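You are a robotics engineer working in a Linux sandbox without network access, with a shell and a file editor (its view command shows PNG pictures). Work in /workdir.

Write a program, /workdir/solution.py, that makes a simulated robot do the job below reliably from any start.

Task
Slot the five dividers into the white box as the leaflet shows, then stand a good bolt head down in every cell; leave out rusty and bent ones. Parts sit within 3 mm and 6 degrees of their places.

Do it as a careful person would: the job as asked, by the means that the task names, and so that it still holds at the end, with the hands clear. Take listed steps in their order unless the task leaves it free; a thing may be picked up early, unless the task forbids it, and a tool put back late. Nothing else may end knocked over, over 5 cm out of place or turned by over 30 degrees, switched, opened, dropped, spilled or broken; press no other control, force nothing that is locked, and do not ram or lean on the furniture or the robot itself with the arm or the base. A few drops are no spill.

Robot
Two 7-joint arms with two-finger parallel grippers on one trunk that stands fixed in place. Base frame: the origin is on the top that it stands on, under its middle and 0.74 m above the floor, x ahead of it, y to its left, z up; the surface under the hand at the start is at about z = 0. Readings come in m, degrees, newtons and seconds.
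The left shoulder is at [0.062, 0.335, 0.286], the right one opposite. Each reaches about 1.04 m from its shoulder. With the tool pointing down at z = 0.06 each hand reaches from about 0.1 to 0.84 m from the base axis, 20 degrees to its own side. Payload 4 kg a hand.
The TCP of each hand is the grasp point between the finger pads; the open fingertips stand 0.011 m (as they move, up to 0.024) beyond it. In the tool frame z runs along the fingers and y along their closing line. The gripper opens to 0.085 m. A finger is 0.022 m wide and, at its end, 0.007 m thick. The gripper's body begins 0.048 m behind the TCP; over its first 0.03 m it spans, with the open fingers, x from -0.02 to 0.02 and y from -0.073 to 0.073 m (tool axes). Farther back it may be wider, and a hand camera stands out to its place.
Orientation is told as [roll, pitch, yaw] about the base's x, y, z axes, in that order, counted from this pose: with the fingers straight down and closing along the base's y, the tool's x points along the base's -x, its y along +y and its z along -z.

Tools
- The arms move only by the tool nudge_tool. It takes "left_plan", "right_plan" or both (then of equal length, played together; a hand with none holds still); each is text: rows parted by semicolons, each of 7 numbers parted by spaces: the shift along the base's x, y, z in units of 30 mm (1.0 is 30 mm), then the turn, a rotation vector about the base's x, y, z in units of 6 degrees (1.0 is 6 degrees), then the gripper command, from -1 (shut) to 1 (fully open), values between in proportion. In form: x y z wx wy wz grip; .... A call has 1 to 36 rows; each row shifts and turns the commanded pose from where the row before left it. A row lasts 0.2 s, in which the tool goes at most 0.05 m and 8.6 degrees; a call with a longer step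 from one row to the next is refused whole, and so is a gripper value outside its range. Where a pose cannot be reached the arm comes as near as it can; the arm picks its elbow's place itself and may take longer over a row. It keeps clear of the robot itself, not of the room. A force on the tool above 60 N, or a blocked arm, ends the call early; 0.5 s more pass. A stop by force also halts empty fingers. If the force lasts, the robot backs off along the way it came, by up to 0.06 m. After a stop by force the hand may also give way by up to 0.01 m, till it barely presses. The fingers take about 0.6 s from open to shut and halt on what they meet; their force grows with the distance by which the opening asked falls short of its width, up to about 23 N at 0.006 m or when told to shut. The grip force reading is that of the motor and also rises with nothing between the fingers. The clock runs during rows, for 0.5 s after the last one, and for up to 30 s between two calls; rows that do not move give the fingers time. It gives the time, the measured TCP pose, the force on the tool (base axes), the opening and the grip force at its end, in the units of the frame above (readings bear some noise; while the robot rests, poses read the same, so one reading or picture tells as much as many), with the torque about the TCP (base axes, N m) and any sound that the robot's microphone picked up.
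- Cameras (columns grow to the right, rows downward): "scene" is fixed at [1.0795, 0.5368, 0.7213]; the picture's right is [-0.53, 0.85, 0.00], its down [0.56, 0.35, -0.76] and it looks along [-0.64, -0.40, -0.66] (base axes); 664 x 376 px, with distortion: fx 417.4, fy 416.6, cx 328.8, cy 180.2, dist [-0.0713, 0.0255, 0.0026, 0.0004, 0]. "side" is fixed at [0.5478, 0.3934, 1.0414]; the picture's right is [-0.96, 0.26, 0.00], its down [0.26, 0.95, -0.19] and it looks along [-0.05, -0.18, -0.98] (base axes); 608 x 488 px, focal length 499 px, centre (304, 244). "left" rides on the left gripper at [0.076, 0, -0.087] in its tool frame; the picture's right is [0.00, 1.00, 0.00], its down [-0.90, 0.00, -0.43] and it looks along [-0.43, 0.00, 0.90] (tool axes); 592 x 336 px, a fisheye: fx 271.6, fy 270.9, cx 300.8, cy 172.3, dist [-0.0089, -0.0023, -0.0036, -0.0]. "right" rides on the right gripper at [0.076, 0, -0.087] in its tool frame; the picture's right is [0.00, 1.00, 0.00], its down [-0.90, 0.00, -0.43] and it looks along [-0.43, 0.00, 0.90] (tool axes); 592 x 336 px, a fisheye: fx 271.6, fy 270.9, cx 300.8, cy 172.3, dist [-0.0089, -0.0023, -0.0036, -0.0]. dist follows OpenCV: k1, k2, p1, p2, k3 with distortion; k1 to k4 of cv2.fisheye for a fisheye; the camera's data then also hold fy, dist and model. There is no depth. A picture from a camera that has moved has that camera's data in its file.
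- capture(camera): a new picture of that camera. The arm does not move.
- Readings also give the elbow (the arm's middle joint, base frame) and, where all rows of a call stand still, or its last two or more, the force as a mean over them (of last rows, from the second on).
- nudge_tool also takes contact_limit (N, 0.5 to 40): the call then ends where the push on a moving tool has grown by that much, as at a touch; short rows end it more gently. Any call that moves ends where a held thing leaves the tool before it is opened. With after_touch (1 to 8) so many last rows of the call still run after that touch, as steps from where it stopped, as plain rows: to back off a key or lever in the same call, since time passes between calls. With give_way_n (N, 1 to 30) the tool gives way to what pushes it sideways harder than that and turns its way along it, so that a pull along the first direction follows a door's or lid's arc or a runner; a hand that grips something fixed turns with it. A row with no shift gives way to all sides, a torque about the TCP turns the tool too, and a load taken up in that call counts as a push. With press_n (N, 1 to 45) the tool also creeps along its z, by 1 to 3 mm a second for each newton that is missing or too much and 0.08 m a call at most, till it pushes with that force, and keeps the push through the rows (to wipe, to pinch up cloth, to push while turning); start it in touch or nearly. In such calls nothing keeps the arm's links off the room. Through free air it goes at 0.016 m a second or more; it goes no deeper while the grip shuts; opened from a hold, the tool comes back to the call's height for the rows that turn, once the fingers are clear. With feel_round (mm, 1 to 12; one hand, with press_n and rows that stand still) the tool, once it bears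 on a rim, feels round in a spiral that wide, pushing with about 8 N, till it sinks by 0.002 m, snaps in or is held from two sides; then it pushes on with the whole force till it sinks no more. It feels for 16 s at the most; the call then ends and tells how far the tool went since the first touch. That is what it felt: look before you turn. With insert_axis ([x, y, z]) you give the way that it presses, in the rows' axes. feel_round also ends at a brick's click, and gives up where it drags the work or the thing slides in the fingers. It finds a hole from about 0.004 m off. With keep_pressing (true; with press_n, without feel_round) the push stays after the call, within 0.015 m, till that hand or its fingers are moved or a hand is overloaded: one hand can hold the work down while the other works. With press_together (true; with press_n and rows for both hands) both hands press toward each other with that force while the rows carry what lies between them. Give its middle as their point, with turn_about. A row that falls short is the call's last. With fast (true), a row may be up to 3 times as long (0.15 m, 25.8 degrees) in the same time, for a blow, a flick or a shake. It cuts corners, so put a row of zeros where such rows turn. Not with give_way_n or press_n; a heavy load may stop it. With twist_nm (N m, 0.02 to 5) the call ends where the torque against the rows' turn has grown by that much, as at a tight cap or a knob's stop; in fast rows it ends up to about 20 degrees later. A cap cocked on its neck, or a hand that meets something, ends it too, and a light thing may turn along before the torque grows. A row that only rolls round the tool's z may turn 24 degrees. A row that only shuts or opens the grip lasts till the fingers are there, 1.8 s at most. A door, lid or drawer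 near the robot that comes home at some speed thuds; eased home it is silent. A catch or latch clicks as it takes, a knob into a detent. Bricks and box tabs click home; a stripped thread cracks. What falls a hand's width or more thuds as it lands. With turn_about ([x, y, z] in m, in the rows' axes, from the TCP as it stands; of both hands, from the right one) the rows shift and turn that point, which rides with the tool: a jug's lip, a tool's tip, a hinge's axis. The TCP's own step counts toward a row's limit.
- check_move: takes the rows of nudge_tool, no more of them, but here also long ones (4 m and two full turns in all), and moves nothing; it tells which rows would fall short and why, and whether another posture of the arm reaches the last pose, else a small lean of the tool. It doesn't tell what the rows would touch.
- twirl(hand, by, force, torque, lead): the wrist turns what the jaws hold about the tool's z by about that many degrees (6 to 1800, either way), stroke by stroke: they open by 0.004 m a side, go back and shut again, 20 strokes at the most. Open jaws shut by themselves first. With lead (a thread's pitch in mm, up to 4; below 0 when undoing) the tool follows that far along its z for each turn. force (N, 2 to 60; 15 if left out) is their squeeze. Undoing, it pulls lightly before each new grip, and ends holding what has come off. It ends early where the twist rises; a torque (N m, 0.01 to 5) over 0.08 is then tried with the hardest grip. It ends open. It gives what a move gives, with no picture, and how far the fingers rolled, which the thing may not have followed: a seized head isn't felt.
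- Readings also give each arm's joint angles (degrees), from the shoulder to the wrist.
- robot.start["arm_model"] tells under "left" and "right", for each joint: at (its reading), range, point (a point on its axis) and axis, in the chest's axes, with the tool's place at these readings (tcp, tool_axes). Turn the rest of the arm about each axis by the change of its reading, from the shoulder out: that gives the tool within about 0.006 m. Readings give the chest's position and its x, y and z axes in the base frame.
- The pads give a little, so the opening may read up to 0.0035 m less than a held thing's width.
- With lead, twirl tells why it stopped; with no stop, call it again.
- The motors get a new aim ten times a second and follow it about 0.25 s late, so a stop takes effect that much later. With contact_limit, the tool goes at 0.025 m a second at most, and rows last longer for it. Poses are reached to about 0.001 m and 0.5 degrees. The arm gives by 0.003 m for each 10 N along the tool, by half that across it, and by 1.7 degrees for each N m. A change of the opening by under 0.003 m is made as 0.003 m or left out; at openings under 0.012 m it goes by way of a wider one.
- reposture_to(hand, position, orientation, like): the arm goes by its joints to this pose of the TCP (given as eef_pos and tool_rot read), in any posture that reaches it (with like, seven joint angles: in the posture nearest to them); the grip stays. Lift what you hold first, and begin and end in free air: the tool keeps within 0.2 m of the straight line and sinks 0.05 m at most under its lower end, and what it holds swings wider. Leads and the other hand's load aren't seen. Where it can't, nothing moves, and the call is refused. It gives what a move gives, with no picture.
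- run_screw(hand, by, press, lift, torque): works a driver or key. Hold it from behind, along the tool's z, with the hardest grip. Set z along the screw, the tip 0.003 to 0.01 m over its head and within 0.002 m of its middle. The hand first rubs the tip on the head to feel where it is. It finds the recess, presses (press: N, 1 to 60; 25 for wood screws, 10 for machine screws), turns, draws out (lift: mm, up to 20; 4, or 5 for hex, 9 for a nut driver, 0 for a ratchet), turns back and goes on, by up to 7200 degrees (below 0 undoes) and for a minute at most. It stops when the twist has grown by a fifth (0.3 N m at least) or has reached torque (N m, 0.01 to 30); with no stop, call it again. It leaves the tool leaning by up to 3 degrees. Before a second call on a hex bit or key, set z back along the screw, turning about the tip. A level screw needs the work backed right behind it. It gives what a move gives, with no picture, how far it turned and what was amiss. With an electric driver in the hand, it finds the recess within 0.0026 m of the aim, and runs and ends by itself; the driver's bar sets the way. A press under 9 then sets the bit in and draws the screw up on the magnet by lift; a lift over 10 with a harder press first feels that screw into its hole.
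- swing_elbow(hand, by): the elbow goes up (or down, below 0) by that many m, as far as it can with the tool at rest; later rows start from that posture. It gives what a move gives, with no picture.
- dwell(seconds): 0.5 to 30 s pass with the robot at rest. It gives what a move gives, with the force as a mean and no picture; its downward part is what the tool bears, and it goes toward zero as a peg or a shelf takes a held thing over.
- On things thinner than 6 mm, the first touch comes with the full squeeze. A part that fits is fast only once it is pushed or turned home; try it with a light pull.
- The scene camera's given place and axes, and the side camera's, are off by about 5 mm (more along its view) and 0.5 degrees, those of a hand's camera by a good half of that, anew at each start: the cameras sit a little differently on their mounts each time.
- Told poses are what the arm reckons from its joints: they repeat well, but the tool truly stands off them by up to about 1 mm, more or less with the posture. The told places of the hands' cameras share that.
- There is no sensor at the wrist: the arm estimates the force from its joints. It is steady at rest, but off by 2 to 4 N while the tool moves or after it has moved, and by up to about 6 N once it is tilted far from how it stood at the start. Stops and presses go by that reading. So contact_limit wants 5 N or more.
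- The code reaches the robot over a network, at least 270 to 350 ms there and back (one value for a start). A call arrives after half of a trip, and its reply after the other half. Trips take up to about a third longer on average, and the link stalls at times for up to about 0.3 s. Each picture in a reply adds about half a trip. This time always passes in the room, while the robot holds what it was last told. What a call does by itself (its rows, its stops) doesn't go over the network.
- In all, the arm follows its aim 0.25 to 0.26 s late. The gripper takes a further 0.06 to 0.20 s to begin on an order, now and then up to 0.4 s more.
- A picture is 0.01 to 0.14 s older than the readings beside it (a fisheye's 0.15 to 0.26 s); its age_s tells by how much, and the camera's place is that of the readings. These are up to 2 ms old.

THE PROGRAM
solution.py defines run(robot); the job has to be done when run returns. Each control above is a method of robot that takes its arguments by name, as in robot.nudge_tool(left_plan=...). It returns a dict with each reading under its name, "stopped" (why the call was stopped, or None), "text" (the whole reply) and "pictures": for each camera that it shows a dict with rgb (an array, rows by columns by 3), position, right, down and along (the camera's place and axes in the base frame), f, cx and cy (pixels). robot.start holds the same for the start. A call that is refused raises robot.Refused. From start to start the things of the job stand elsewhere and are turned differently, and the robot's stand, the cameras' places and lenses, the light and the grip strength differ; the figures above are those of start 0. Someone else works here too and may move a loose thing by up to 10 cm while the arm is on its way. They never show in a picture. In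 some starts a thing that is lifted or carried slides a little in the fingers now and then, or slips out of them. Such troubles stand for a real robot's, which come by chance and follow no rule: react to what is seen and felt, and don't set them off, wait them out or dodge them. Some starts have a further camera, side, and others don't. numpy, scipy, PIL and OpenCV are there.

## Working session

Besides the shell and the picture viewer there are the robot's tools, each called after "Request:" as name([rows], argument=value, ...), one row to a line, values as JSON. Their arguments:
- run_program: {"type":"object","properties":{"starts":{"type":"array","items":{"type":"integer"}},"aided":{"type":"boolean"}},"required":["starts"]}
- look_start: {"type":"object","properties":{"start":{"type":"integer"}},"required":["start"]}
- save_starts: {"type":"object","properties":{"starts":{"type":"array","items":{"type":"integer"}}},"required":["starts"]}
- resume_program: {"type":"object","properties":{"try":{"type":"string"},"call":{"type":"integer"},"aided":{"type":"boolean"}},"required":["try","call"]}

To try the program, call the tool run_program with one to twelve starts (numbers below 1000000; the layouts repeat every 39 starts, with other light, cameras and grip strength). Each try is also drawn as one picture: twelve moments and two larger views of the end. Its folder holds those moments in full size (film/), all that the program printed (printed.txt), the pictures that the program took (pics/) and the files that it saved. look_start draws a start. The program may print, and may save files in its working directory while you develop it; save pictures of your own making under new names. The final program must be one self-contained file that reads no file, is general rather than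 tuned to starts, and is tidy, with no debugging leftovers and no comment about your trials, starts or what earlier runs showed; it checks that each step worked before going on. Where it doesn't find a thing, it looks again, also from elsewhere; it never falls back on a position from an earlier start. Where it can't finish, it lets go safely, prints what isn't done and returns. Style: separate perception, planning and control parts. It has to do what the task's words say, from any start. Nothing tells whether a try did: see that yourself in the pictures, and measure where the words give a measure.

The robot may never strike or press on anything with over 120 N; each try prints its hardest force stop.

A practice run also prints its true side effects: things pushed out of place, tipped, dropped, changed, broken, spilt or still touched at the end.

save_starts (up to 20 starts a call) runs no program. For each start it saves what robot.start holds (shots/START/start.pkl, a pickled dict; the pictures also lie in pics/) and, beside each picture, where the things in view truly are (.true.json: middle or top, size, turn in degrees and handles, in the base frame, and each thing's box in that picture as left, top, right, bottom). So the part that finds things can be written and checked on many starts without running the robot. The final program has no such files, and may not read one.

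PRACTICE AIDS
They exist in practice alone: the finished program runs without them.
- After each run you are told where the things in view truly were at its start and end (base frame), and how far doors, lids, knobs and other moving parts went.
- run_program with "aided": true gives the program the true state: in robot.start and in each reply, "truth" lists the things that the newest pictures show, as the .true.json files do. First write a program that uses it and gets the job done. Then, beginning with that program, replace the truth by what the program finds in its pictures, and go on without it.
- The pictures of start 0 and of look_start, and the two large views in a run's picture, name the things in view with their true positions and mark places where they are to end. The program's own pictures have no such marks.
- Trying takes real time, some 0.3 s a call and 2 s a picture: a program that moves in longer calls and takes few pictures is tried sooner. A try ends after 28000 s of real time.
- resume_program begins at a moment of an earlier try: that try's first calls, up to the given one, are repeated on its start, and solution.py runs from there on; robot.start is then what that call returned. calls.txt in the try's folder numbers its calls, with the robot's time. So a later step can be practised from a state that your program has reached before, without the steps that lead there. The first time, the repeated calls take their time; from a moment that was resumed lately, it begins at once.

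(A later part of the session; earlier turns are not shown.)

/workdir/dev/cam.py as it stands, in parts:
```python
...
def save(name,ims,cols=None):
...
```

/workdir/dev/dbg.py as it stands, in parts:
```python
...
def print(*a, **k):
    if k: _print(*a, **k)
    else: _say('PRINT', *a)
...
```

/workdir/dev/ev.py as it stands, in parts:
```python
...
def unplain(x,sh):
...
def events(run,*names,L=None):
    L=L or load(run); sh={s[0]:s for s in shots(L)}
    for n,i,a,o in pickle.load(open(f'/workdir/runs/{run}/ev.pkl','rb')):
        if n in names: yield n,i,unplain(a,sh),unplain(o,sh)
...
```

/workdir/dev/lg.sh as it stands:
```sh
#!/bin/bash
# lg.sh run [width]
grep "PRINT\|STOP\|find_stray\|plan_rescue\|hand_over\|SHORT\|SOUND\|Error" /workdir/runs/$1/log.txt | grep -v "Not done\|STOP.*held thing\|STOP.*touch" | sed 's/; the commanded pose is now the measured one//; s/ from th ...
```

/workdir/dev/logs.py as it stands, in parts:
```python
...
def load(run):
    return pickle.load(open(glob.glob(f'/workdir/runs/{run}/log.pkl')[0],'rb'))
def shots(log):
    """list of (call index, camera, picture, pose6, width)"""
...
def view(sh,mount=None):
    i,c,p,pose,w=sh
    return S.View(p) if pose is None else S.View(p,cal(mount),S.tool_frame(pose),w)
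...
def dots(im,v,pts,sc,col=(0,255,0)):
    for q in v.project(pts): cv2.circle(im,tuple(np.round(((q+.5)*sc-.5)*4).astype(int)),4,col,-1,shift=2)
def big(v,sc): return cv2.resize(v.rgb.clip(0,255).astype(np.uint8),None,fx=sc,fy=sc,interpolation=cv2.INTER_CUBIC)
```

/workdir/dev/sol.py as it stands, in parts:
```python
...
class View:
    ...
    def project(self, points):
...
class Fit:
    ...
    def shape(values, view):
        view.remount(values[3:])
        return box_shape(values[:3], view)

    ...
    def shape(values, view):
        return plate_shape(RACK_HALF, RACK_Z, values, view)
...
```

```bash
cd /workdir; for s in 24 28; do echo == $s; dev/lg.sh 011_start$s 210 | grep -v SHORT | head -75; done
```

```text
== 24
[24] PRINT Trouble: injected drop
[26] PRINT The long divider at (+0, -16) mm sits badly; setting it again.
[36] STOP stopped in row 6 (right hand): the force on the tool changed by as muc [0.536, -0.0262, 0.0944] [0.6, -1.6, -0.6] 0.0029 t 89.3
[36] PRINT The long divider at (+0, -16) mm caught on its way in.
[42] STOP stopped in row 6 (right hand): the force on the tool changed by as muc [0.5359, -0.0214, 0.0911] [-0.3, -1.9, 1.0] 0.0029 t 98.2
[42] PRINT The long divider at (+0, -16) mm caught on its way in.
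[47] STOP stopped in row 6 (right hand): the force on the tool changed by as muc [0.5359, -0.0266, 0.0899] [-1.4, -1.8, 0.3] 0.0029 t 106.0
[47] PRINT The long divider at (+0, -16) mm caught on its way in.
[48] PRINT Trouble: the long divider at (+0, -16) mm does not go in
[65] PRINT Trouble: injected drop
[82] PRINT Trouble: injected drop
[219] PRINT Trouble: injected drop
[235] find_stray bolt 0.2 merit 0.43 [713.8 53.8 88.5] tilt 45 x [-0. -0.71 0.71] z [0.01 0.71 0.71] TRUE bright long bolt [0.57, 0.128, 0.046] yaw 79.0 tilt 0
[243] find_stray bolt 0.09 merit 0.42 [760.8 109.9 103.9] tilt 91 x [-0.99 0.11 0. ] z [ 0.11 0.99 -0.02] TRUE bright long bolt [0.57, 0.128, 0.046] yaw 79.0 tilt 0
[243] plan_rescue None
[360] PRINT Trouble: stopped in row 4 (left hand): the held thing left the tool
[372] find_stray bolt 0.2 merit 0.36 [713.3 69. 64.6] tilt 93 x [-0. -0.05 -1. ] z [ 0.01 1. -0.05] TRUE bright long bolt [0.553, 0.024, 0.048] yaw 90.0 tilt 0
[380] find_stray bolt 0.09 merit 0.39 [764.2 91.5 107.7] tilt 97 x [ 0.01 0.12 -0.99] z [ 0.04 -0.99 -0.12] TRUE bright long bolt [0.553, 0.024, 0.048] yaw 90.0 tilt 0
[380] plan_rescue None
[406] PRINT Trouble: injected drop
[422] find_stray bolt 0.2 merit 0.34 [713.1 77.2 104.2] tilt 27 x [-0.07 0.89 -0.44] z [0.03 0.45 0.89] TRUE bright long bolt [0.553, 0.024, 0.048] yaw 90.0 tilt 0
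[431] find_stray bolt 0.09 merit 0.41 [732.7 119.1 104. ] tilt 91 x [0.98 0.2 0.03] z [-0.2 0.98 -0.02] TRUE bright long bolt [0.553, 0.024, 0.048] yaw 90.0 tilt 0
[431] plan_rescue None
[494] find_stray bolt 0.2 merit 0.49 [427.2 413.1 33. ] tilt 1 x [ 1. 0.01 -0. ] z [ 0. -0.01 1. ] TRUE bright long bolt [0.388, 0.171, 0.006] yaw -152.0 tilt 90
[502] find_stray bolt 0.09 merit 0.68 [487.7 363.6 19.7] tilt 117 x [ 0.82 -0.28 -0.5 ] z [ 0.03 0.89 -0.46] TRUE bright long bolt [0.388, 0.171, 0.006] yaw -152.0 tilt 90
[502] plan_rescue left [ 485.97 360.98 40.03 -5.11 -2.41 -268.91] 0.012 grasp [[519.0, 237.0, 181.0, -14.0, -53.0, -73.0], [523.0, 182.0, 190.0, -39.0, -41.0, -219.0]]
[502] PRINT Picking up a fallen part near the tray.
[516] hand_over done 0.0115
[526] PRINT The bolt at (-50, +33) mm sits badly; setting it again.
[554] find_stray bolt 0.2 merit 0.59 [600.9 384.4 4.4] tilt 91 x [ 0.99 -0.12 -0. ] z [-0.12 -0.99 -0.02] TRUE bright long bolt [0.388, 0.171, 0.006] yaw -152.0 tilt 90
[563] find_stray bolt 0.09 merit 0.5 [605.2 467.3 32.1] tilt 3 x [ 1. -0. -0.04] z [ 0.04 -0.01 1. ] TRUE bright long bolt [0.388, 0.171, 0.006] yaw -152.0 tilt 90
[563] plan_rescue left [ 607.09 466.74 75.1 2.51 -0.78 -270.12] 0.012 grasp None
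[563] PRINT Picking up a fallen part near the tray.
[571] PRINT Trouble: the fingers did not close on the part
[584] find_stray bolt 0.2 merit 0.47 [354.1 384.2 4.5] tilt 91 x [ 0.99 -0.11 -0. ] z [-0.11 -0.99 -0.02] TRUE bright long bolt [0.388, 0.171, 0.006] yaw -152.0 tilt 90
[593] find_stray bolt 0.09 merit 0.51 [349.5 427.7 91.2] tilt 107 x [ 0.3 -0.05 -0.95] z [-0.95 0.04 -0.3 ] TRUE bright long bolt [0.388, 0.171, 0.006] yaw -152.0 tilt 90
[593] plan_rescue left [352.18 428.21 108.29 -2.05 2.52 -3.35] 0.012 grasp [[520.0, 235.0, 178.0, -8.0, 55.0, -279.0], [517.0, 184.0, 195.0, 55.0, -1.0, 1.0]]
[593] PRINT Picking up a fallen part near the tray.
[598] PRINT Trouble: the fingers did not close on the part
[611] find_stray bolt 0.2 merit 0.47 [354.6 384. 4.5] tilt 91 x [ 0.99 -0.11 -0. ] z [-0.11 -0.99 -0.02] TRUE bright long bolt [0.388, 0.171, 0.006] yaw -152.0 tilt 90
[619] find_stray bolt 0.09 merit 0.68 [324. 465.6 30.5] tilt 172 x [-0.01 0.99 0.14] z [-0. 0.14 -0.99] TRUE bright long bolt [0.388, 0.171, 0.006] yaw -152.0 tilt 90
[619] plan_rescue None
[628] find_stray bolt 0.2 merit 0.38 [713.6 34.1 67.5] tilt 75 x [-0. -0.26 -0.97] z [ 0.01 -0.97 0.26] TRUE bright long bolt [0.553, 0.024, 0.048] yaw 90.0 tilt 0
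[636] find_stray bolt 0.09 merit 0.4 [761.9 88.8 103.9] tilt 91 x [-0.99 0.12 0.01] z [ 0.12 0.99 -0.01] TRUE bright long bolt [0.553, 0.024, 0.048] yaw 90.0 tilt 0
[636] plan_rescue None
[646] find_stray bolt 0.2 merit 0.35 [ 644.5 -228.3 106.8] tilt 34 x [-0.78 0.29 -0.55] z [-0.55 0.11 0.83] TRUE bright long bolt [0.552, -0.075, 0.048] yaw 90.0 tilt 0
[655] find_stray bolt 0.09 merit 0.5 [ 716.3 -159.2 53.3] tilt 147 x [-0. 0.84 0.54] z [ 0.01 0.54 -0.84] TRUE bright long bolt [0.552, -0.075, 0.048] yaw 90.0 tilt 0
[655] plan_rescue None
[655] PRINT Trouble: no part is left for the bolt at (-16, +33) mm
[673] find_stray bolt 0.2 merit 0.48 [370.4 376.5 32.8] tilt 9 x [ 0.91 0.42 -0.06] z [ 0.12 -0.11 0.99] TRUE bright long bolt [0.388, 0.171, 0.006] yaw -152.0 tilt 90
[681] find_stray bolt 0.09 merit 0.67 [326.1 460.7 30.7] tilt 172 x [ 0.99 0.02 -0.14] z [-0.14 0.05 -0.99] TRUE bright long bolt [0.388, 0.171, 0.006] yaw -152.0 tilt 90
[681] plan_rescue left [ 336.31 458.53 78.92 -2.86 -17.91 -178.46] 0.012 LIFT ONLY None
[681] PRINT Picking up a fallen part near the tray.
[687] PRINT Trouble: the fingers did not close on the part
[700] find_stray bolt 0.2 merit 0.66 [601.7 384.3 4.5] tilt 91 x [ 0.99 -0.1 -0. ] z [-0.1 -0.99 -0.02] TRUE bright long bolt [0.388, 0.171, 0.006] yaw -152.0 tilt 90
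[709] find_stray bolt 0.09 merit 0.45 [607.7 466.7 27.6] tilt 150 x [0.87 0.04 0.49] z [ 0.49 0.03 -0.87] TRUE bright long bolt [0.388, 0.171, 0.006] yaw -152.0 tilt 90
[709] plan_rescue left [ 606.38 479.44 44.09 29.09 -30.12 -136.65] 0.012 grasp [[520.0, 237.0, 181.0, -17.0, 52.0, -291.0], [515.0, 181.0, 186.0, 29.0, -48.0, -307.0]]
[709] PRINT Picking up a fallen part near the tray.
[715] PRINT Trouble: the fingers did not close on the part
[728] find_stray bolt 0.2 merit 0.48 [619.6 385.9 4.4] tilt 91 x [-0.99 0.12 -0. ] z [ 0.12 0.99 -0.02] TRUE bright long bolt [0.388, 0.171, 0.006] yaw -152.0 tilt 90
[737] find_stray bolt 0.09 merit 0.4 [614.6 468.8 30.7] tilt 173 x [0.99 0.1 0.11] z [ 0.11 0.04 -0.99] TRUE bright long bolt [0.388, 0.171, 0.006] yaw -152.0 tilt 90
[737] plan_rescue left [ 615.44 468.48 49.15 -1.4 -3.64 -173.78] 0.012 LIFT ONLY None
[737] PRINT Picking up a fallen part near the tray.
[742] PRINT Trouble: the fingers did not close on the part
[755] find_stray bolt 0.2 merit 0.53 [387.3 170.1 9.4] tilt 91 x [0.72 0.4 0.57] z [-0.47 0.88 -0.02] TRUE bright long bolt [0.388, 0.171, 0.006] yaw -152.0 tilt 90
[763] find_stray bolt 0.09 merit 0.62 [387.5 170.4 7.1] tilt 95 x [-0.64 -0.43 -0.63] z [-0.49 0.87 -0.09] TRUE bright long bolt [0.388, 0.171, 0.006] yaw -152.0 tilt 90
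[763] plan_rescue left [ 392.54 161.67 25.05 0.44 -24.56 -240.74] 0.012 grasp [[519.0, 237.0, 181.0, 14.0, -53.0, -107.0], [515.0, 182.0, 190.0, 39.0, -41.0, 39.0]]
[763] PRINT Picking up a fallen part near the tray.
[778] hand_over done 0.0115
[789] PRINT The bolt at (-16, +33) mm sits badly; setting it again.
[804] PRINT All five dividers and twelve bolts are in place.
== 28
[212] PRINT Trouble: injected drop
[228] find_stray bolt 0.2 merit 0.56 [245.7 -43.5 16. ] tilt 83 x [-0. -0.15 -0.99] z [ 0.62 -0.78 0.12] TRUE bright long bolt [0.363, 0.044, 0.048] yaw 134.0 tilt 0
[236] find_stray bolt 0.09 merit 0.64 [252. -51.7 17.8] tilt 86 x [-0.21 -0.21 -0.95] z [ 0.56 -0.83 0.06] TRUE bright long bolt [0.363, 0.044, 0.048] yaw 134.0 tilt 0
[236] plan_rescue None
[267] PRINT Trouble: injected drop
[283] find_stray bolt 0.2 merit 0.63 [246.2 -44.2 16.2] tilt 83 x [-0. -0.15 -0.99] z [ 0.62 -0.78 0.11] TRUE bright long bolt [0.363, 0.044, 0.048] yaw 134.0 tilt 0
[292] find_stray bolt 0.09 merit 0.68 [249.2 -48.5 9.8] tilt 102 x [ 0.24 -0.09 0.97] z [ 0.54 -0.81 -0.21] TRUE bright long bolt [0.363, 0.044, 0.048] yaw 134.0 tilt 0
[292] plan_rescue None
[306] PRINT The bolt at (+16, -33) mm sits badly; setting it again.
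[404] find_stray bolt 0.2 merit 0.61 [264.1 271.9 30.3] tilt 93 x [0.18 0.2 0.96] z [-0.62 0.79 -0.05] TRUE bright long bolt [0.264, 0.272, 0.03] yaw -142.0 tilt 90
[412] find_stray bolt 0.09 merit 0.81 [264.1 271.8 29.9] tilt 96 x [ 0.38 0.17 -0.91] z [-0.58 0.81 -0.1 ] TRUE bright long bolt [0.264, 0.272, 0.03] yaw -142.0 tilt 90
[412] plan_rescue left [267.7 270.06 49.46 -5.79 4.41 -55.14] 0.012 grasp [[317.0, 152.0, 181.0, -0.0, 50.0, -270.0], [317.0, 102.0, 198.0, -46.0, -23.0, -200.0]]
[412] PRINT Picking up a fallen part near the tray.
[428] PRINT Trouble: the fingers did not close on the part
[431] STOP stopped in row 16 (left hand): the force on the tool changed by as muc [0.2724, 0.2514, 0.0497] [0.2, 0.3, 2.0] 0.0115 t 881.3
[445] find_stray bolt 0.2 merit 0.47 [419.1 310.5 92.2] tilt 89 x [0.05 0.09 0.99] z [ 0.71 -0.7 0.02] TRUE bright long bolt [0.269, 0.253, 0.03] yaw -175.0 tilt 83
[453] find_stray bolt 0.09 merit 0.45 [432.9 335. 103.6] tilt 90 x [ 0.12 -0.99 -0.03] z [ 0.99 0.12 -0. ] TRUE bright long bolt [0.269, 0.253, 0.03] yaw -175.0 tilt 83
[453] plan_rescue None
[461] find_stray bolt 0.2 merit 0.63 [251.1 -49.9 18.4] tilt 90 x [-0.04 -0.03 -1. ] z [ 0.58 -0.81 0. ] TRUE bright long bolt [0.363, 0.044, 0.048] yaw 134.0 tilt 0
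[470] find_stray bolt 0.09 merit 0.66 [244.7 -43. 15.8] tilt 82 x [ 0.05 -0.13 -0.99] z [ 0.61 -0.78 0.13] TRUE bright long bolt [0.363, 0.044, 0.048] yaw 134.0 tilt 0
[470] plan_rescue None
[480] find_stray bolt 0.2 merit 0.39 [ 386.3 -209.7 81.3] tilt 141 x [-0.57 0.53 0.63] z [-0.44 0.44 -0.78] TRUE bright long bolt [0.433, -0.027, 0.048] yaw 135.0 tilt 0
[489] find_stray bolt 0.09 merit 0.62 [ 314.2 -139.1 25.9] tilt 138 x [-0.51 0.55 0.67] z [-0.48 0.47 -0.74] TRUE bright long bolt [0.433, -0.027, 0.048] yaw 135.0 tilt 0
[489] plan_rescue None
[489] PRINT Trouble: no part is left for the bolt at (+16, +0) mm
[505] find_stray bolt 0.2 merit 0.54 [415.6 371.5 103.5] tilt 91 x [-0.43 -0.9 0. ] z [ 0.9 -0.43 -0.02] TRUE bright long bolt [0.269, 0.253, 0.03] yaw -175.0 tilt 83
[513] find_stray bolt 0.09 merit 0.4 [395.4 400.2 103.9] tilt 91 x [-0.79 -0.61 0. ] z [-0.61 0.79 -0.02] TRUE bright long bolt [0.269, 0.253, 0.03] yaw -175.0 tilt 83
[513] plan_rescue None
[521] find_stray bolt 0.2 merit 0.63 [246.2 -44.6 16.2] tilt 83 x [-0. 0.15 0.99] z [ 0.63 -0.77 0.11] TRUE bright long bolt [0.363, 0.044, 0.048] yaw 134.0 tilt 0
[530] find_stray bolt 0.09 merit 0.64 [251.4 -50.5 17.9] tilt 86 x [-0.16 -0.19 -0.97] z [ 0.56 -0.82 0.07] TRUE bright long bolt [0.363, 0.044, 0.048] yaw 134.0 tilt 0
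[530] plan_rescue right [ 252.01 -34.8 31.1 38.89 28.27 -217.34] 0.012 grasp [[230.0, 201.0, 181.0, -31.0, 48.0, -204.0], [285.0, 205.0, 189.0, 50.0, -24.0, -236.0]]
[530] PRINT Picking up a fallen part near the box.
[538] PRINT Trouble: the fingers did not close on the part
[551] find_stray bolt 0.2 merit 0.53 [408. 350.2 128.7] tilt 91 x [-0.71 0.71 -0. ] z [-0.71 -0.71 -0.02] TRUE bright long bolt [0.269, 0.253, 0.03] yaw -175.0 tilt 83
[559] find_stray bolt 0.09 merit 0.39 [461.2 334. 104.2] tilt 90 x [ 0.79 0.61 -0. ] z [-0.61 0.79 -0. ] TRUE bright long bolt [0.269, 0.253, 0.03] yaw -175.0 tilt 83
[559] plan_rescue None
[568] find_stray bolt 0.2 merit 0.51 [247.2 -68.1 17.7] tilt 79 x [-0.08 -0.31 -0.95] z [ 0.63 -0.75 0.19] TRUE bright long bolt [0.363, 0.044, 0.048] yaw 134.0 tilt 0
[576] find_stray bolt 0.09 merit 0.66 [238.2 -58.6 18. ] tilt 87 x [-0.02 -0.08 -1. ] z [ 0.61 -0.79 0.05] TRUE bright long bolt [0.363, 0.044, 0.048] yaw 134.0 tilt 0
[576] plan_rescue None
[584] find_stray bolt 0.2 merit 0.41 [ 382.8 -225.9 103.4] tilt 91 x [-0.95 -0.3 0. ] z [-0.3 0.95 -0.02] TRUE bright long bolt [0.433, -0.027, 0.048] yaw 135.0 tilt 0
[592] find_stray bolt 0.09 merit 0.38 [ 328.6 -195.6 -3.1] tilt 89 x [0.89 0.46 0. ] z [-0.46 0.89 0.02] TRUE bright long bolt [0.433, -0.027, 0.048] yaw 135.0 tilt 0
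[592] plan_rescue None
[592] PRINT Trouble: no part is left for the bolt at (+16, +0) mm
[608] find_stray bolt 0.2 merit 0.54 [364.6 365.3 84. ] tilt 115 x [-0.34 0.26 -0.91] z [ 0.64 -0.64 -0.42] TRUE bright long bolt [0.269, 0.253, 0.03] yaw -175.0 tilt 83
[616] find_stray bolt 0.09 merit 0.38 [426.3 337.5 103.9] tilt 91 x [ 0.68 0.73 -0.02] z [ 0.73 -0.68 -0.02] TRUE bright long bolt [0.269, 0.253, 0.03] yaw -175.0 tilt 83
[616] plan_rescue None
[625] find_stray bolt 0.2 merit 0.5 [246.1 -66.5 18.3] tilt 77 x [0.01 0.3 0.95] z [ 0.63 -0.75 0.23] TRUE bright long bolt [0.363, 0.044, 0.048] yaw 134.0 tilt 0
[633] find_stray bolt 0.09 merit 0.7 [239.1 -59.4 18.5] tilt 87 x [0.04 0.09 1. ] z [ 0.61 -0.79 0.05] TRUE bright long bolt [0.363, 0.044, 0.048] yaw 134.0 tilt 0
[633] plan_rescue None
[641] find_stray bolt 0.2 merit 0.39 [ 379.4 -222.9 103.3] tilt 91 x [0.98 0.2 0.01] z [-0.2 0.98 -0.03] TRUE bright long bolt [0.433, -0.027, 0.048] yaw 135.0 tilt 0
[649] find_stray bolt 0.09 merit 0.38 [ 388.1 -248.4 103.9] tilt 91 x [0.72 0.7 0.02] z [ 0.7 -0.71 -0.02] TRUE bright long bolt [0.433, -0.027, 0.048] yaw 135.0 tilt 0
[649] plan_rescue None
[649] PRINT Trouble: no part is left for the bolt at (+16, +0) mm
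[665] find_stray bolt 0.2 merit 0.54 [399.2 371.6 103.3] tilt 91 x [-1. 0.02 -0.04] z [ 0.02 1. -0.01] TRUE bright long bolt [0.269, 0.253, 0.03] yaw -175.0 tilt 83
[673] find_stray bolt 0.09 merit 0.39 [415.4 365.3 103.9] tilt 90 x [0.98 0.2 0. ] z [-0.2 0.98 -0.01] TRUE bright long bolt [0.269, 0.253, 0.03] yaw -175.0 tilt 83
[673] plan_rescue None
[682] find_stray bolt 0.2 merit 0.49 [246.6 -67.2 18.8] tilt 76 x [-0.01 -0.33 -0.95] z [ 0.63 -0.74 0.25] TRUE bright long bolt [0.363, 0.044, 0.048] yaw 134.0 tilt 0
[690] find_stray bolt 0.09 merit 0.7 [242.1 -62.9 19.5] tilt 85 x [0.05 0.15 0.99] z [ 0.6 -0.79 0.09] TRUE bright long bolt [0.363, 0.044, 0.048] yaw 134.0 tilt 0
[690] plan_rescue None
[698] find_stray bolt 0.2 merit 0.38 [711.6 60.1 103.3] tilt 90 x [-0.16 0.99 0.05] z [ 0.99 0.16 -0. ] TRUE bright long bolt [0.455, 0.043, 0.048] yaw 135.0 tilt 0
[706] find_stray bolt 0.09 merit 0.41 [731.9 22.5 103.9] tilt 91 x [0.82 0.57 0.03] z [ 0.57 -0.82 -0.02] TRUE bright long bolt [0.456, -0.004, 0.048] yaw 135.0 tilt 0
[706] plan_rescue None
[706] PRINT Trouble: no part is left for the bolt at (+16, +0) mm
[722] find_stray bolt 0.2 merit 0.53 [386.3 376.3 130.2] tilt 89 x [ 0.71 -0.71 -0.01] z [0.71 0.7 0.01] TRUE bright long bolt [0.269, 0.253, 0.03] yaw -175.0 tilt 83
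[730] find_stray bolt 0.09 merit 0.4 [430.1 365. 103.9] tilt 90 x [-0.61 -0.79 0. ] z [ 0.79 -0.61 -0.01] TRUE bright long bolt [0.269, 0.253, 0.03] yaw -175.0 tilt 83
[730] plan_rescue None
[739] find_stray bolt 0.2 merit 0.51 [246.3 -66.7 18.4] tilt 77 x [-0.01 -0.29 -0.96] z [ 0.63 -0.75 0.22] TRUE bright long bolt [0.363, 0.044, 0.048] yaw 134.0 tilt 0
[747] find_stray bolt 0.09 merit 0.7 [239.5 -59.5 19. ] tilt 87 x [-0.04 -0.11 -0.99] z [ 0.6 -0.8 0.06] TRUE bright long bolt [0.363, 0.044, 0.048] yaw 134.0 tilt 0
[747] plan_rescue None
[755] find_stray bolt 0.2 merit 0.39 [681.8 48.7 75.1] tilt 110 x [ 0.24 -0.24 -0.94] z [-0.65 0.68 -0.34] TRUE bright long bolt [0.455, 0.043, 0.048] yaw 135.0 tilt 0
[763] find_stray bolt 0.09 merit 0.41 [721.9 33.3 103.8] tilt 91 x [-0.82 -0.57 -0.03] z [ 0.57 -0.82 -0.02] TRUE bright long bolt [0.455, 0.043, 0.048] yaw 135.0 tilt 0
[763] plan_rescue None
[763] PRINT Trouble: no part is left for the bolt at (+16, +0) mm
[779] find_stray bolt 0.2 merit 0.53 [401.6 371.8 103.5] tilt 91 x [-0.93 -0.38 0. ] z [-0.38 0.93 -0.02] TRUE bright long bolt [0.269, 0.253, 0.03] yaw -175.0 tilt 83
[787] find_stray bolt 0.09 merit 0.39 [432.8 367.7 107.7] tilt 97 x [-0.09 0.09 -0.99] z [ 0.71 -0.69 -0.12] TRUE bright long bolt [0.269, 0.253, 0.03] yaw -175.0 tilt 83
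```

```bash
cd /workdir/dev; cat > t40.py <<'EOF'
from ev import *
import sys
def show(run,call,name,sc=1):
    for n,i,a,o in events(run,'find_stray'):
        if i==call:
            ims=[]
            for v in a[0]:
                im=big(v,sc); p=o[0]
                dots(im,v,np.vstack([b.outline for b in p.blocks]),sc,(255,0,255)); ims.append(im)
            return np.vstack([np.hstack(ims[:2]),np.hstack(ims[2:])])
if __name__=='__main__':
    save(np.vstack([show('011_start24',494,''),show('011_start28',445,'')]),'a.png')
    save(np.vstack([show('011_start23',115,''),show('011_start26',41,'')]),'b.png')
EOF
python3 t40.py; grep -n "def save" -A4 cam.py
```

```text
59:def save(name,ims,cols=None):
60-    if not isinstance(ims,list): ims=[ims]
61-    cols=cols or len(ims)
62-    ims=[np.dstack([i]*3) if i.ndim==2 else i for i in ims]
63-    H=max(i.shape[0] for i in ims);W=max(i.shape[1] for i in ims)Traceback (most recent call last):
  File "/workdir/dev/t40.py", line 12, in <module>
    save(np.vstack([show('011_start24',494,''),show('011_start28',445,'')]),'a.png')
    ~~~~^^^^^^^^^^^^^^^^^^^^^^^^^^^^^^^^^^^^^^^^^^^^^^^^^^^^^^^^^^^^^^^^^^^^^^^^^^^^
  File "/workdir/dev/cam.py", line 62, in save
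    ims=[np.dstack([i]*3) if i.ndim==2 else i for i in ims]
                             ^^^^^^
AttributeError: 'str' object has no attribute 'ndim'
```

```bash
cd /workdir/dev; sed -n 59,72p cam.py; sed -i "s/save(np.vstack(\(.*\)),'\(.\).png')/save('\2.png',np.vstack(\1))/" t40.py; python3 t40.py; ls -t ../view | head -3
```

```text
def save(name,ims,cols=None):
    if not isinstance(ims,list): ims=[ims]
    cols=cols or len(ims)
    ims=[np.dstack([i]*3) if i.ndim==2 else i for i in ims]
    H=max(i.shape[0] for i in ims);W=max(i.shape[1] for i in ims)
    ims=[cv2.copyMakeBorder(np.ascontiguousarray(i),0,H-i.shape[0],0,W-i.shape[1],0) for i in ims]
    while len(ims)%cols: ims.append(ims[0]*0)
    cv2.imwrite('/workdir/view/'+name,np.vstack([np.hstack(ims[i:i+cols]) for i in range(0,len(ims),cols)])[:,:,::-1])
b.png
a.png
```

View /workdir/view/a.png

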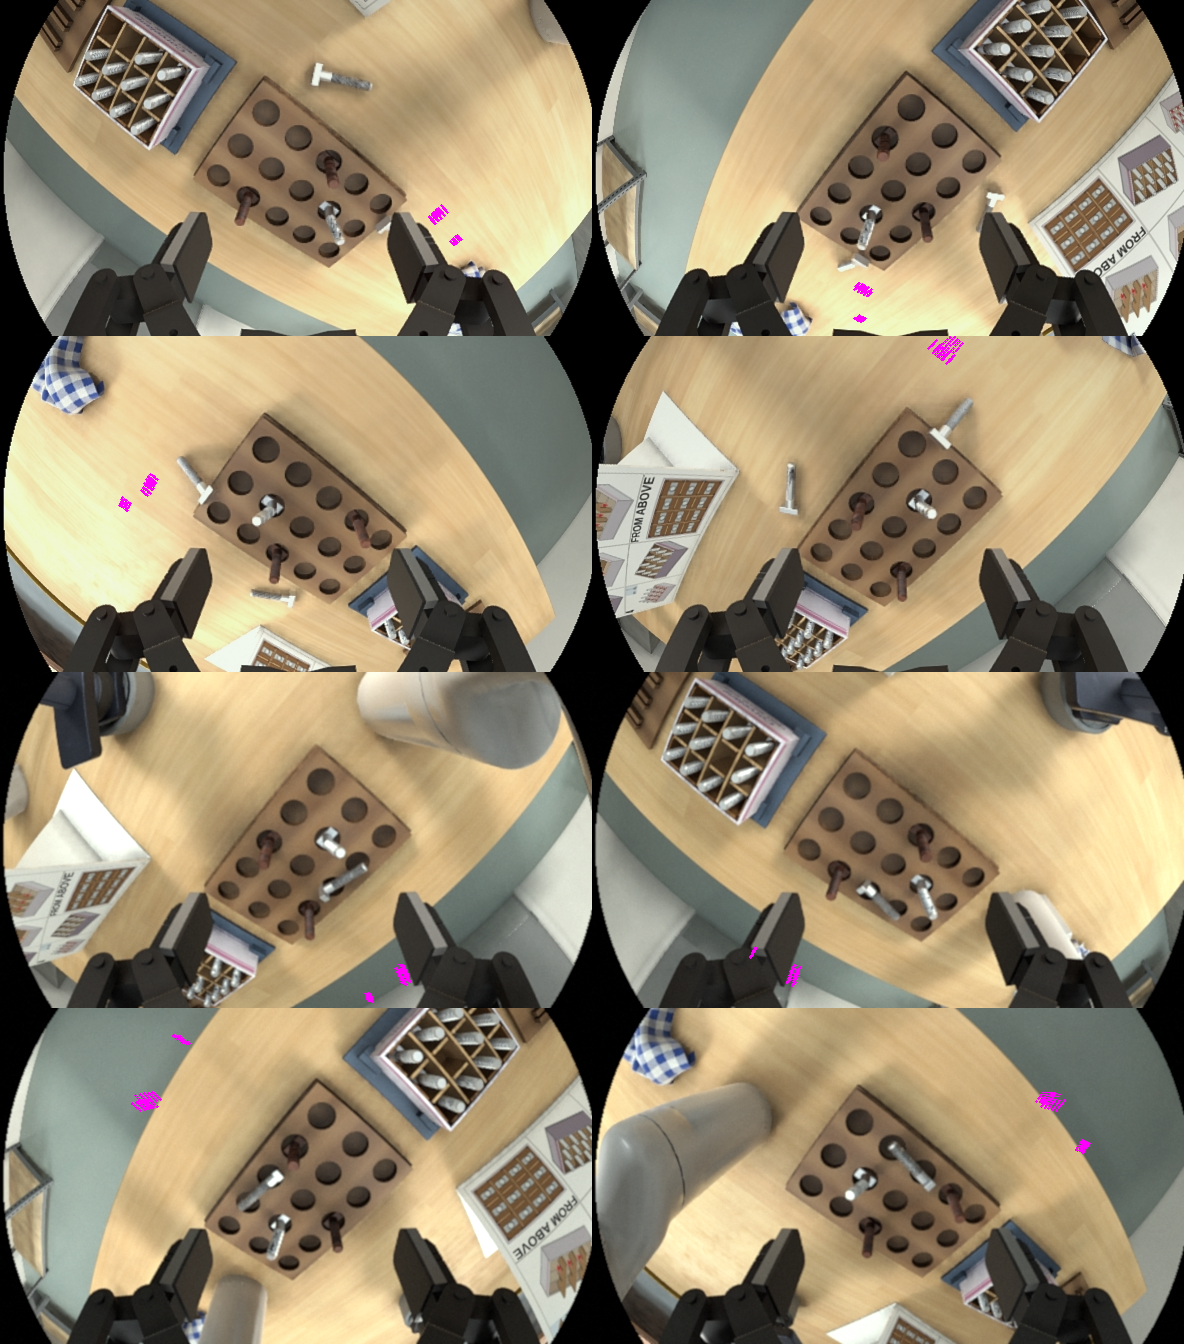

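View /workdir/view/b.png

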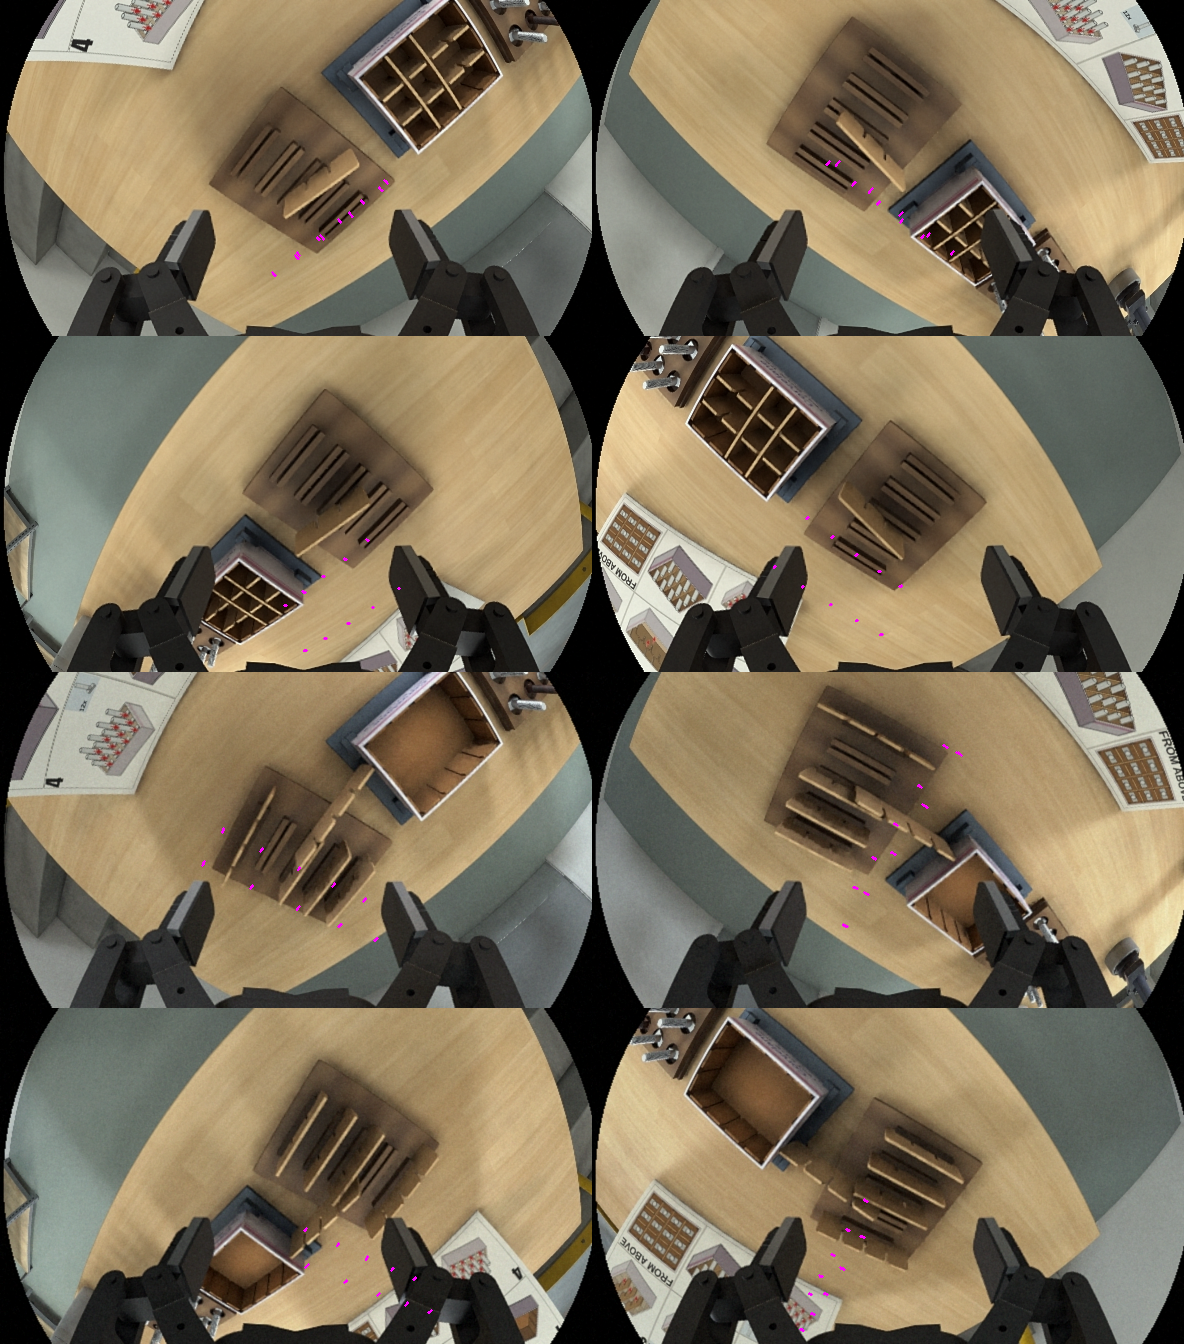

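```bash
cd /workdir/dev; nproc; free -g | head -2; cat > mkset.py <<'EOF'
"""collect find_stray calls (views, scene, truth) of runs into cases/<run>.pkl"""
from ev import *
import sys
os.makedirs('cases',exist_ok=True)
for run in sys.argv[1:]:
    L=load(run); sh={s[0]:s for s in shots(L)}; out=[]
    for n,i,a,o in pickle.load(open(f'/workdir/runs/{run}/ev.pkl','rb')):
        if n!='find_stray': continue
        views,kind,scene=a[0],a[1],a[2]
        seen={}
        for j in range(max(0,i-12),i+1):
            for t in L[j][2].get('truth',[]): seen[(t['name'],tuple(np.round(t['centre'],2)))]=t
        known=[unplain(p,sh).middle for p in scene[2]]
        loose=[t for t in seen.values() if (('bolt' in t['name'] and 'bright' in t['name']) if kind=='bolt' else kind in t['name']) and min(np.linalg.norm(np.array(known)-t['centre'],axis=1))>0.006]
        out.append(dict(run=run,call=i,shots=[(sh[v[1]],v[2]) for v in views],kind=kind,scene=scene,centre=a[3],half=a[4],truth=loose))
    pickle.dump(out,open(f'cases/{run}.pkl','wb'))
    for c in out: print(run,c['call'],c['kind'],c['half'],c['centre'].round(2).tolist(),[(t['centre'],t['yaw'],t['tilt']) for t in c['truth']])
EOF
python3 mkset.py 011_start{22,23,24,25,26,27,28,29} > cases.txt; wc -l cases.txt; awk '{k=$1" "$3; for(i=8;i<=NF;i++)k=k" "$i; n[k]++; if(n[k]==1){o[++m]=k; f[k]=$2}} END{for(i=1;i<=m;i++)print n[o[i]],f[o[i]],o[i]}' cases.txt | cut -c1-170
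```

```text
2
               total        used        free      shared  buff/cache   available
Mem:               3           0           3           0           0           3
188 cases.txt
4 90 011_start22 short [([0.531, -0.107, 0.049], 106.0, 0)]
6 179 011_start22 short [([0.564, -0.095, 0.01], 105.0, 109)]
20 115 011_start23 short [([0.699, 0.178, 0.049], 176.0, 0)]
4 235 011_start24 bolt []
22 422 011_start24 bolt [([0.388, 0.171, 0.006], -152.0, 90)]
5 80 011_start25 short [([0.552, -0.181, 0.036], 102.0, 4), ([0.533, -0.187, 0.039], 102.0, 52)]
6 172 011_start25 short [([0.535, -0.186, 0.039], 102.0, 52)]
5 244 011_start25 short [([0.539, -0.185, 0.039], 102.0, 52)]
22 307 011_start25 short [([0.532, -0.186, 0.039], 103.0, 52)]
5 556 011_start25 short [([0.551, -0.18, 0.036], 103.0, 4), ([0.532, -0.186, 0.039], 103.0, 52)]
6 41 011_start26 long [([0.665, 0.156, 0.044], -171.0, 9)]
6 146 011_start26 long [([0.664, 0.156, 0.044], -171.0, 9)]
2 103 011_start27 short [([0.668, 0.232, 0.011], 167.0, 89)]
21 177 011_start27 short [([0.658, 0.21, 0.024], 66.0, 0)]
4 228 011_start28 bolt [([0.264, 0.272, 0.03], -142.0, 90)]
2 283 011_start28 bolt [([0.264, 0.272, 0.03], -142.0, 90), ([0.428, 0.062, 0.048], 135.0, 0)]
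40 445 011_start28 bolt [([0.269, 0.253, 0.03], -175.0, 83)]
2 112 011_start29 short [([0.743, 0.144, 0.027], 174.0, 90)]
6 182 011_start29 short [([0.526, 0.172, 0.065], -108.0, 90)]
```

```bash
cd /workdir/dev; cat > cs.py <<'EOF'
from ev import *
import time
def cases(run): return pickle.load(open(f'cases/{run}.pkl','rb'))
def case(run,call):
    c=[c for c in cases(run) if c['call']==call][0]; return opened(c)
def opened(c):
    c=dict(c); c['views']=[view(s,m) for s,m in c['shots']]; c['scene']=unplain(c['scene'],{}); return c
def crop(im,v,p,h,sc):
    c=((v.project(np.array(p))+.5)*sc).astype(int); h=h*sc
    c=np.clip(c,0,[im.shape[1],im.shape[0]])
    return cv2.copyMakeBorder(im,h,h,h,h,0)[c[1]:c[1]+2*h,c[0]:c[0]+2*h]
EOF
cat > t41.py <<'EOF'
from cs import *
ims=[]
for run,call in [('011_start22',187),('011_start25',88),('011_start27',111),('011_start27',177),('011_start29',190)]:
    cs=cases(run); c=opened(min(cs,key=lambda c:abs(c['call']-call))); p=c['truth'][-1]['centre']; print(run,c['call'],c['half'])
    ims+=[crop(big(v,2),v,p,75,2) for v in c['views']]
save('a.png',ims,4)
EOF
python3 t41.py
```

```text
011_start22 187 0.09
011_start25 88 0.09
011_start27 111 0.09
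011_start27 177 0.2
011_start29 191 0.2
```

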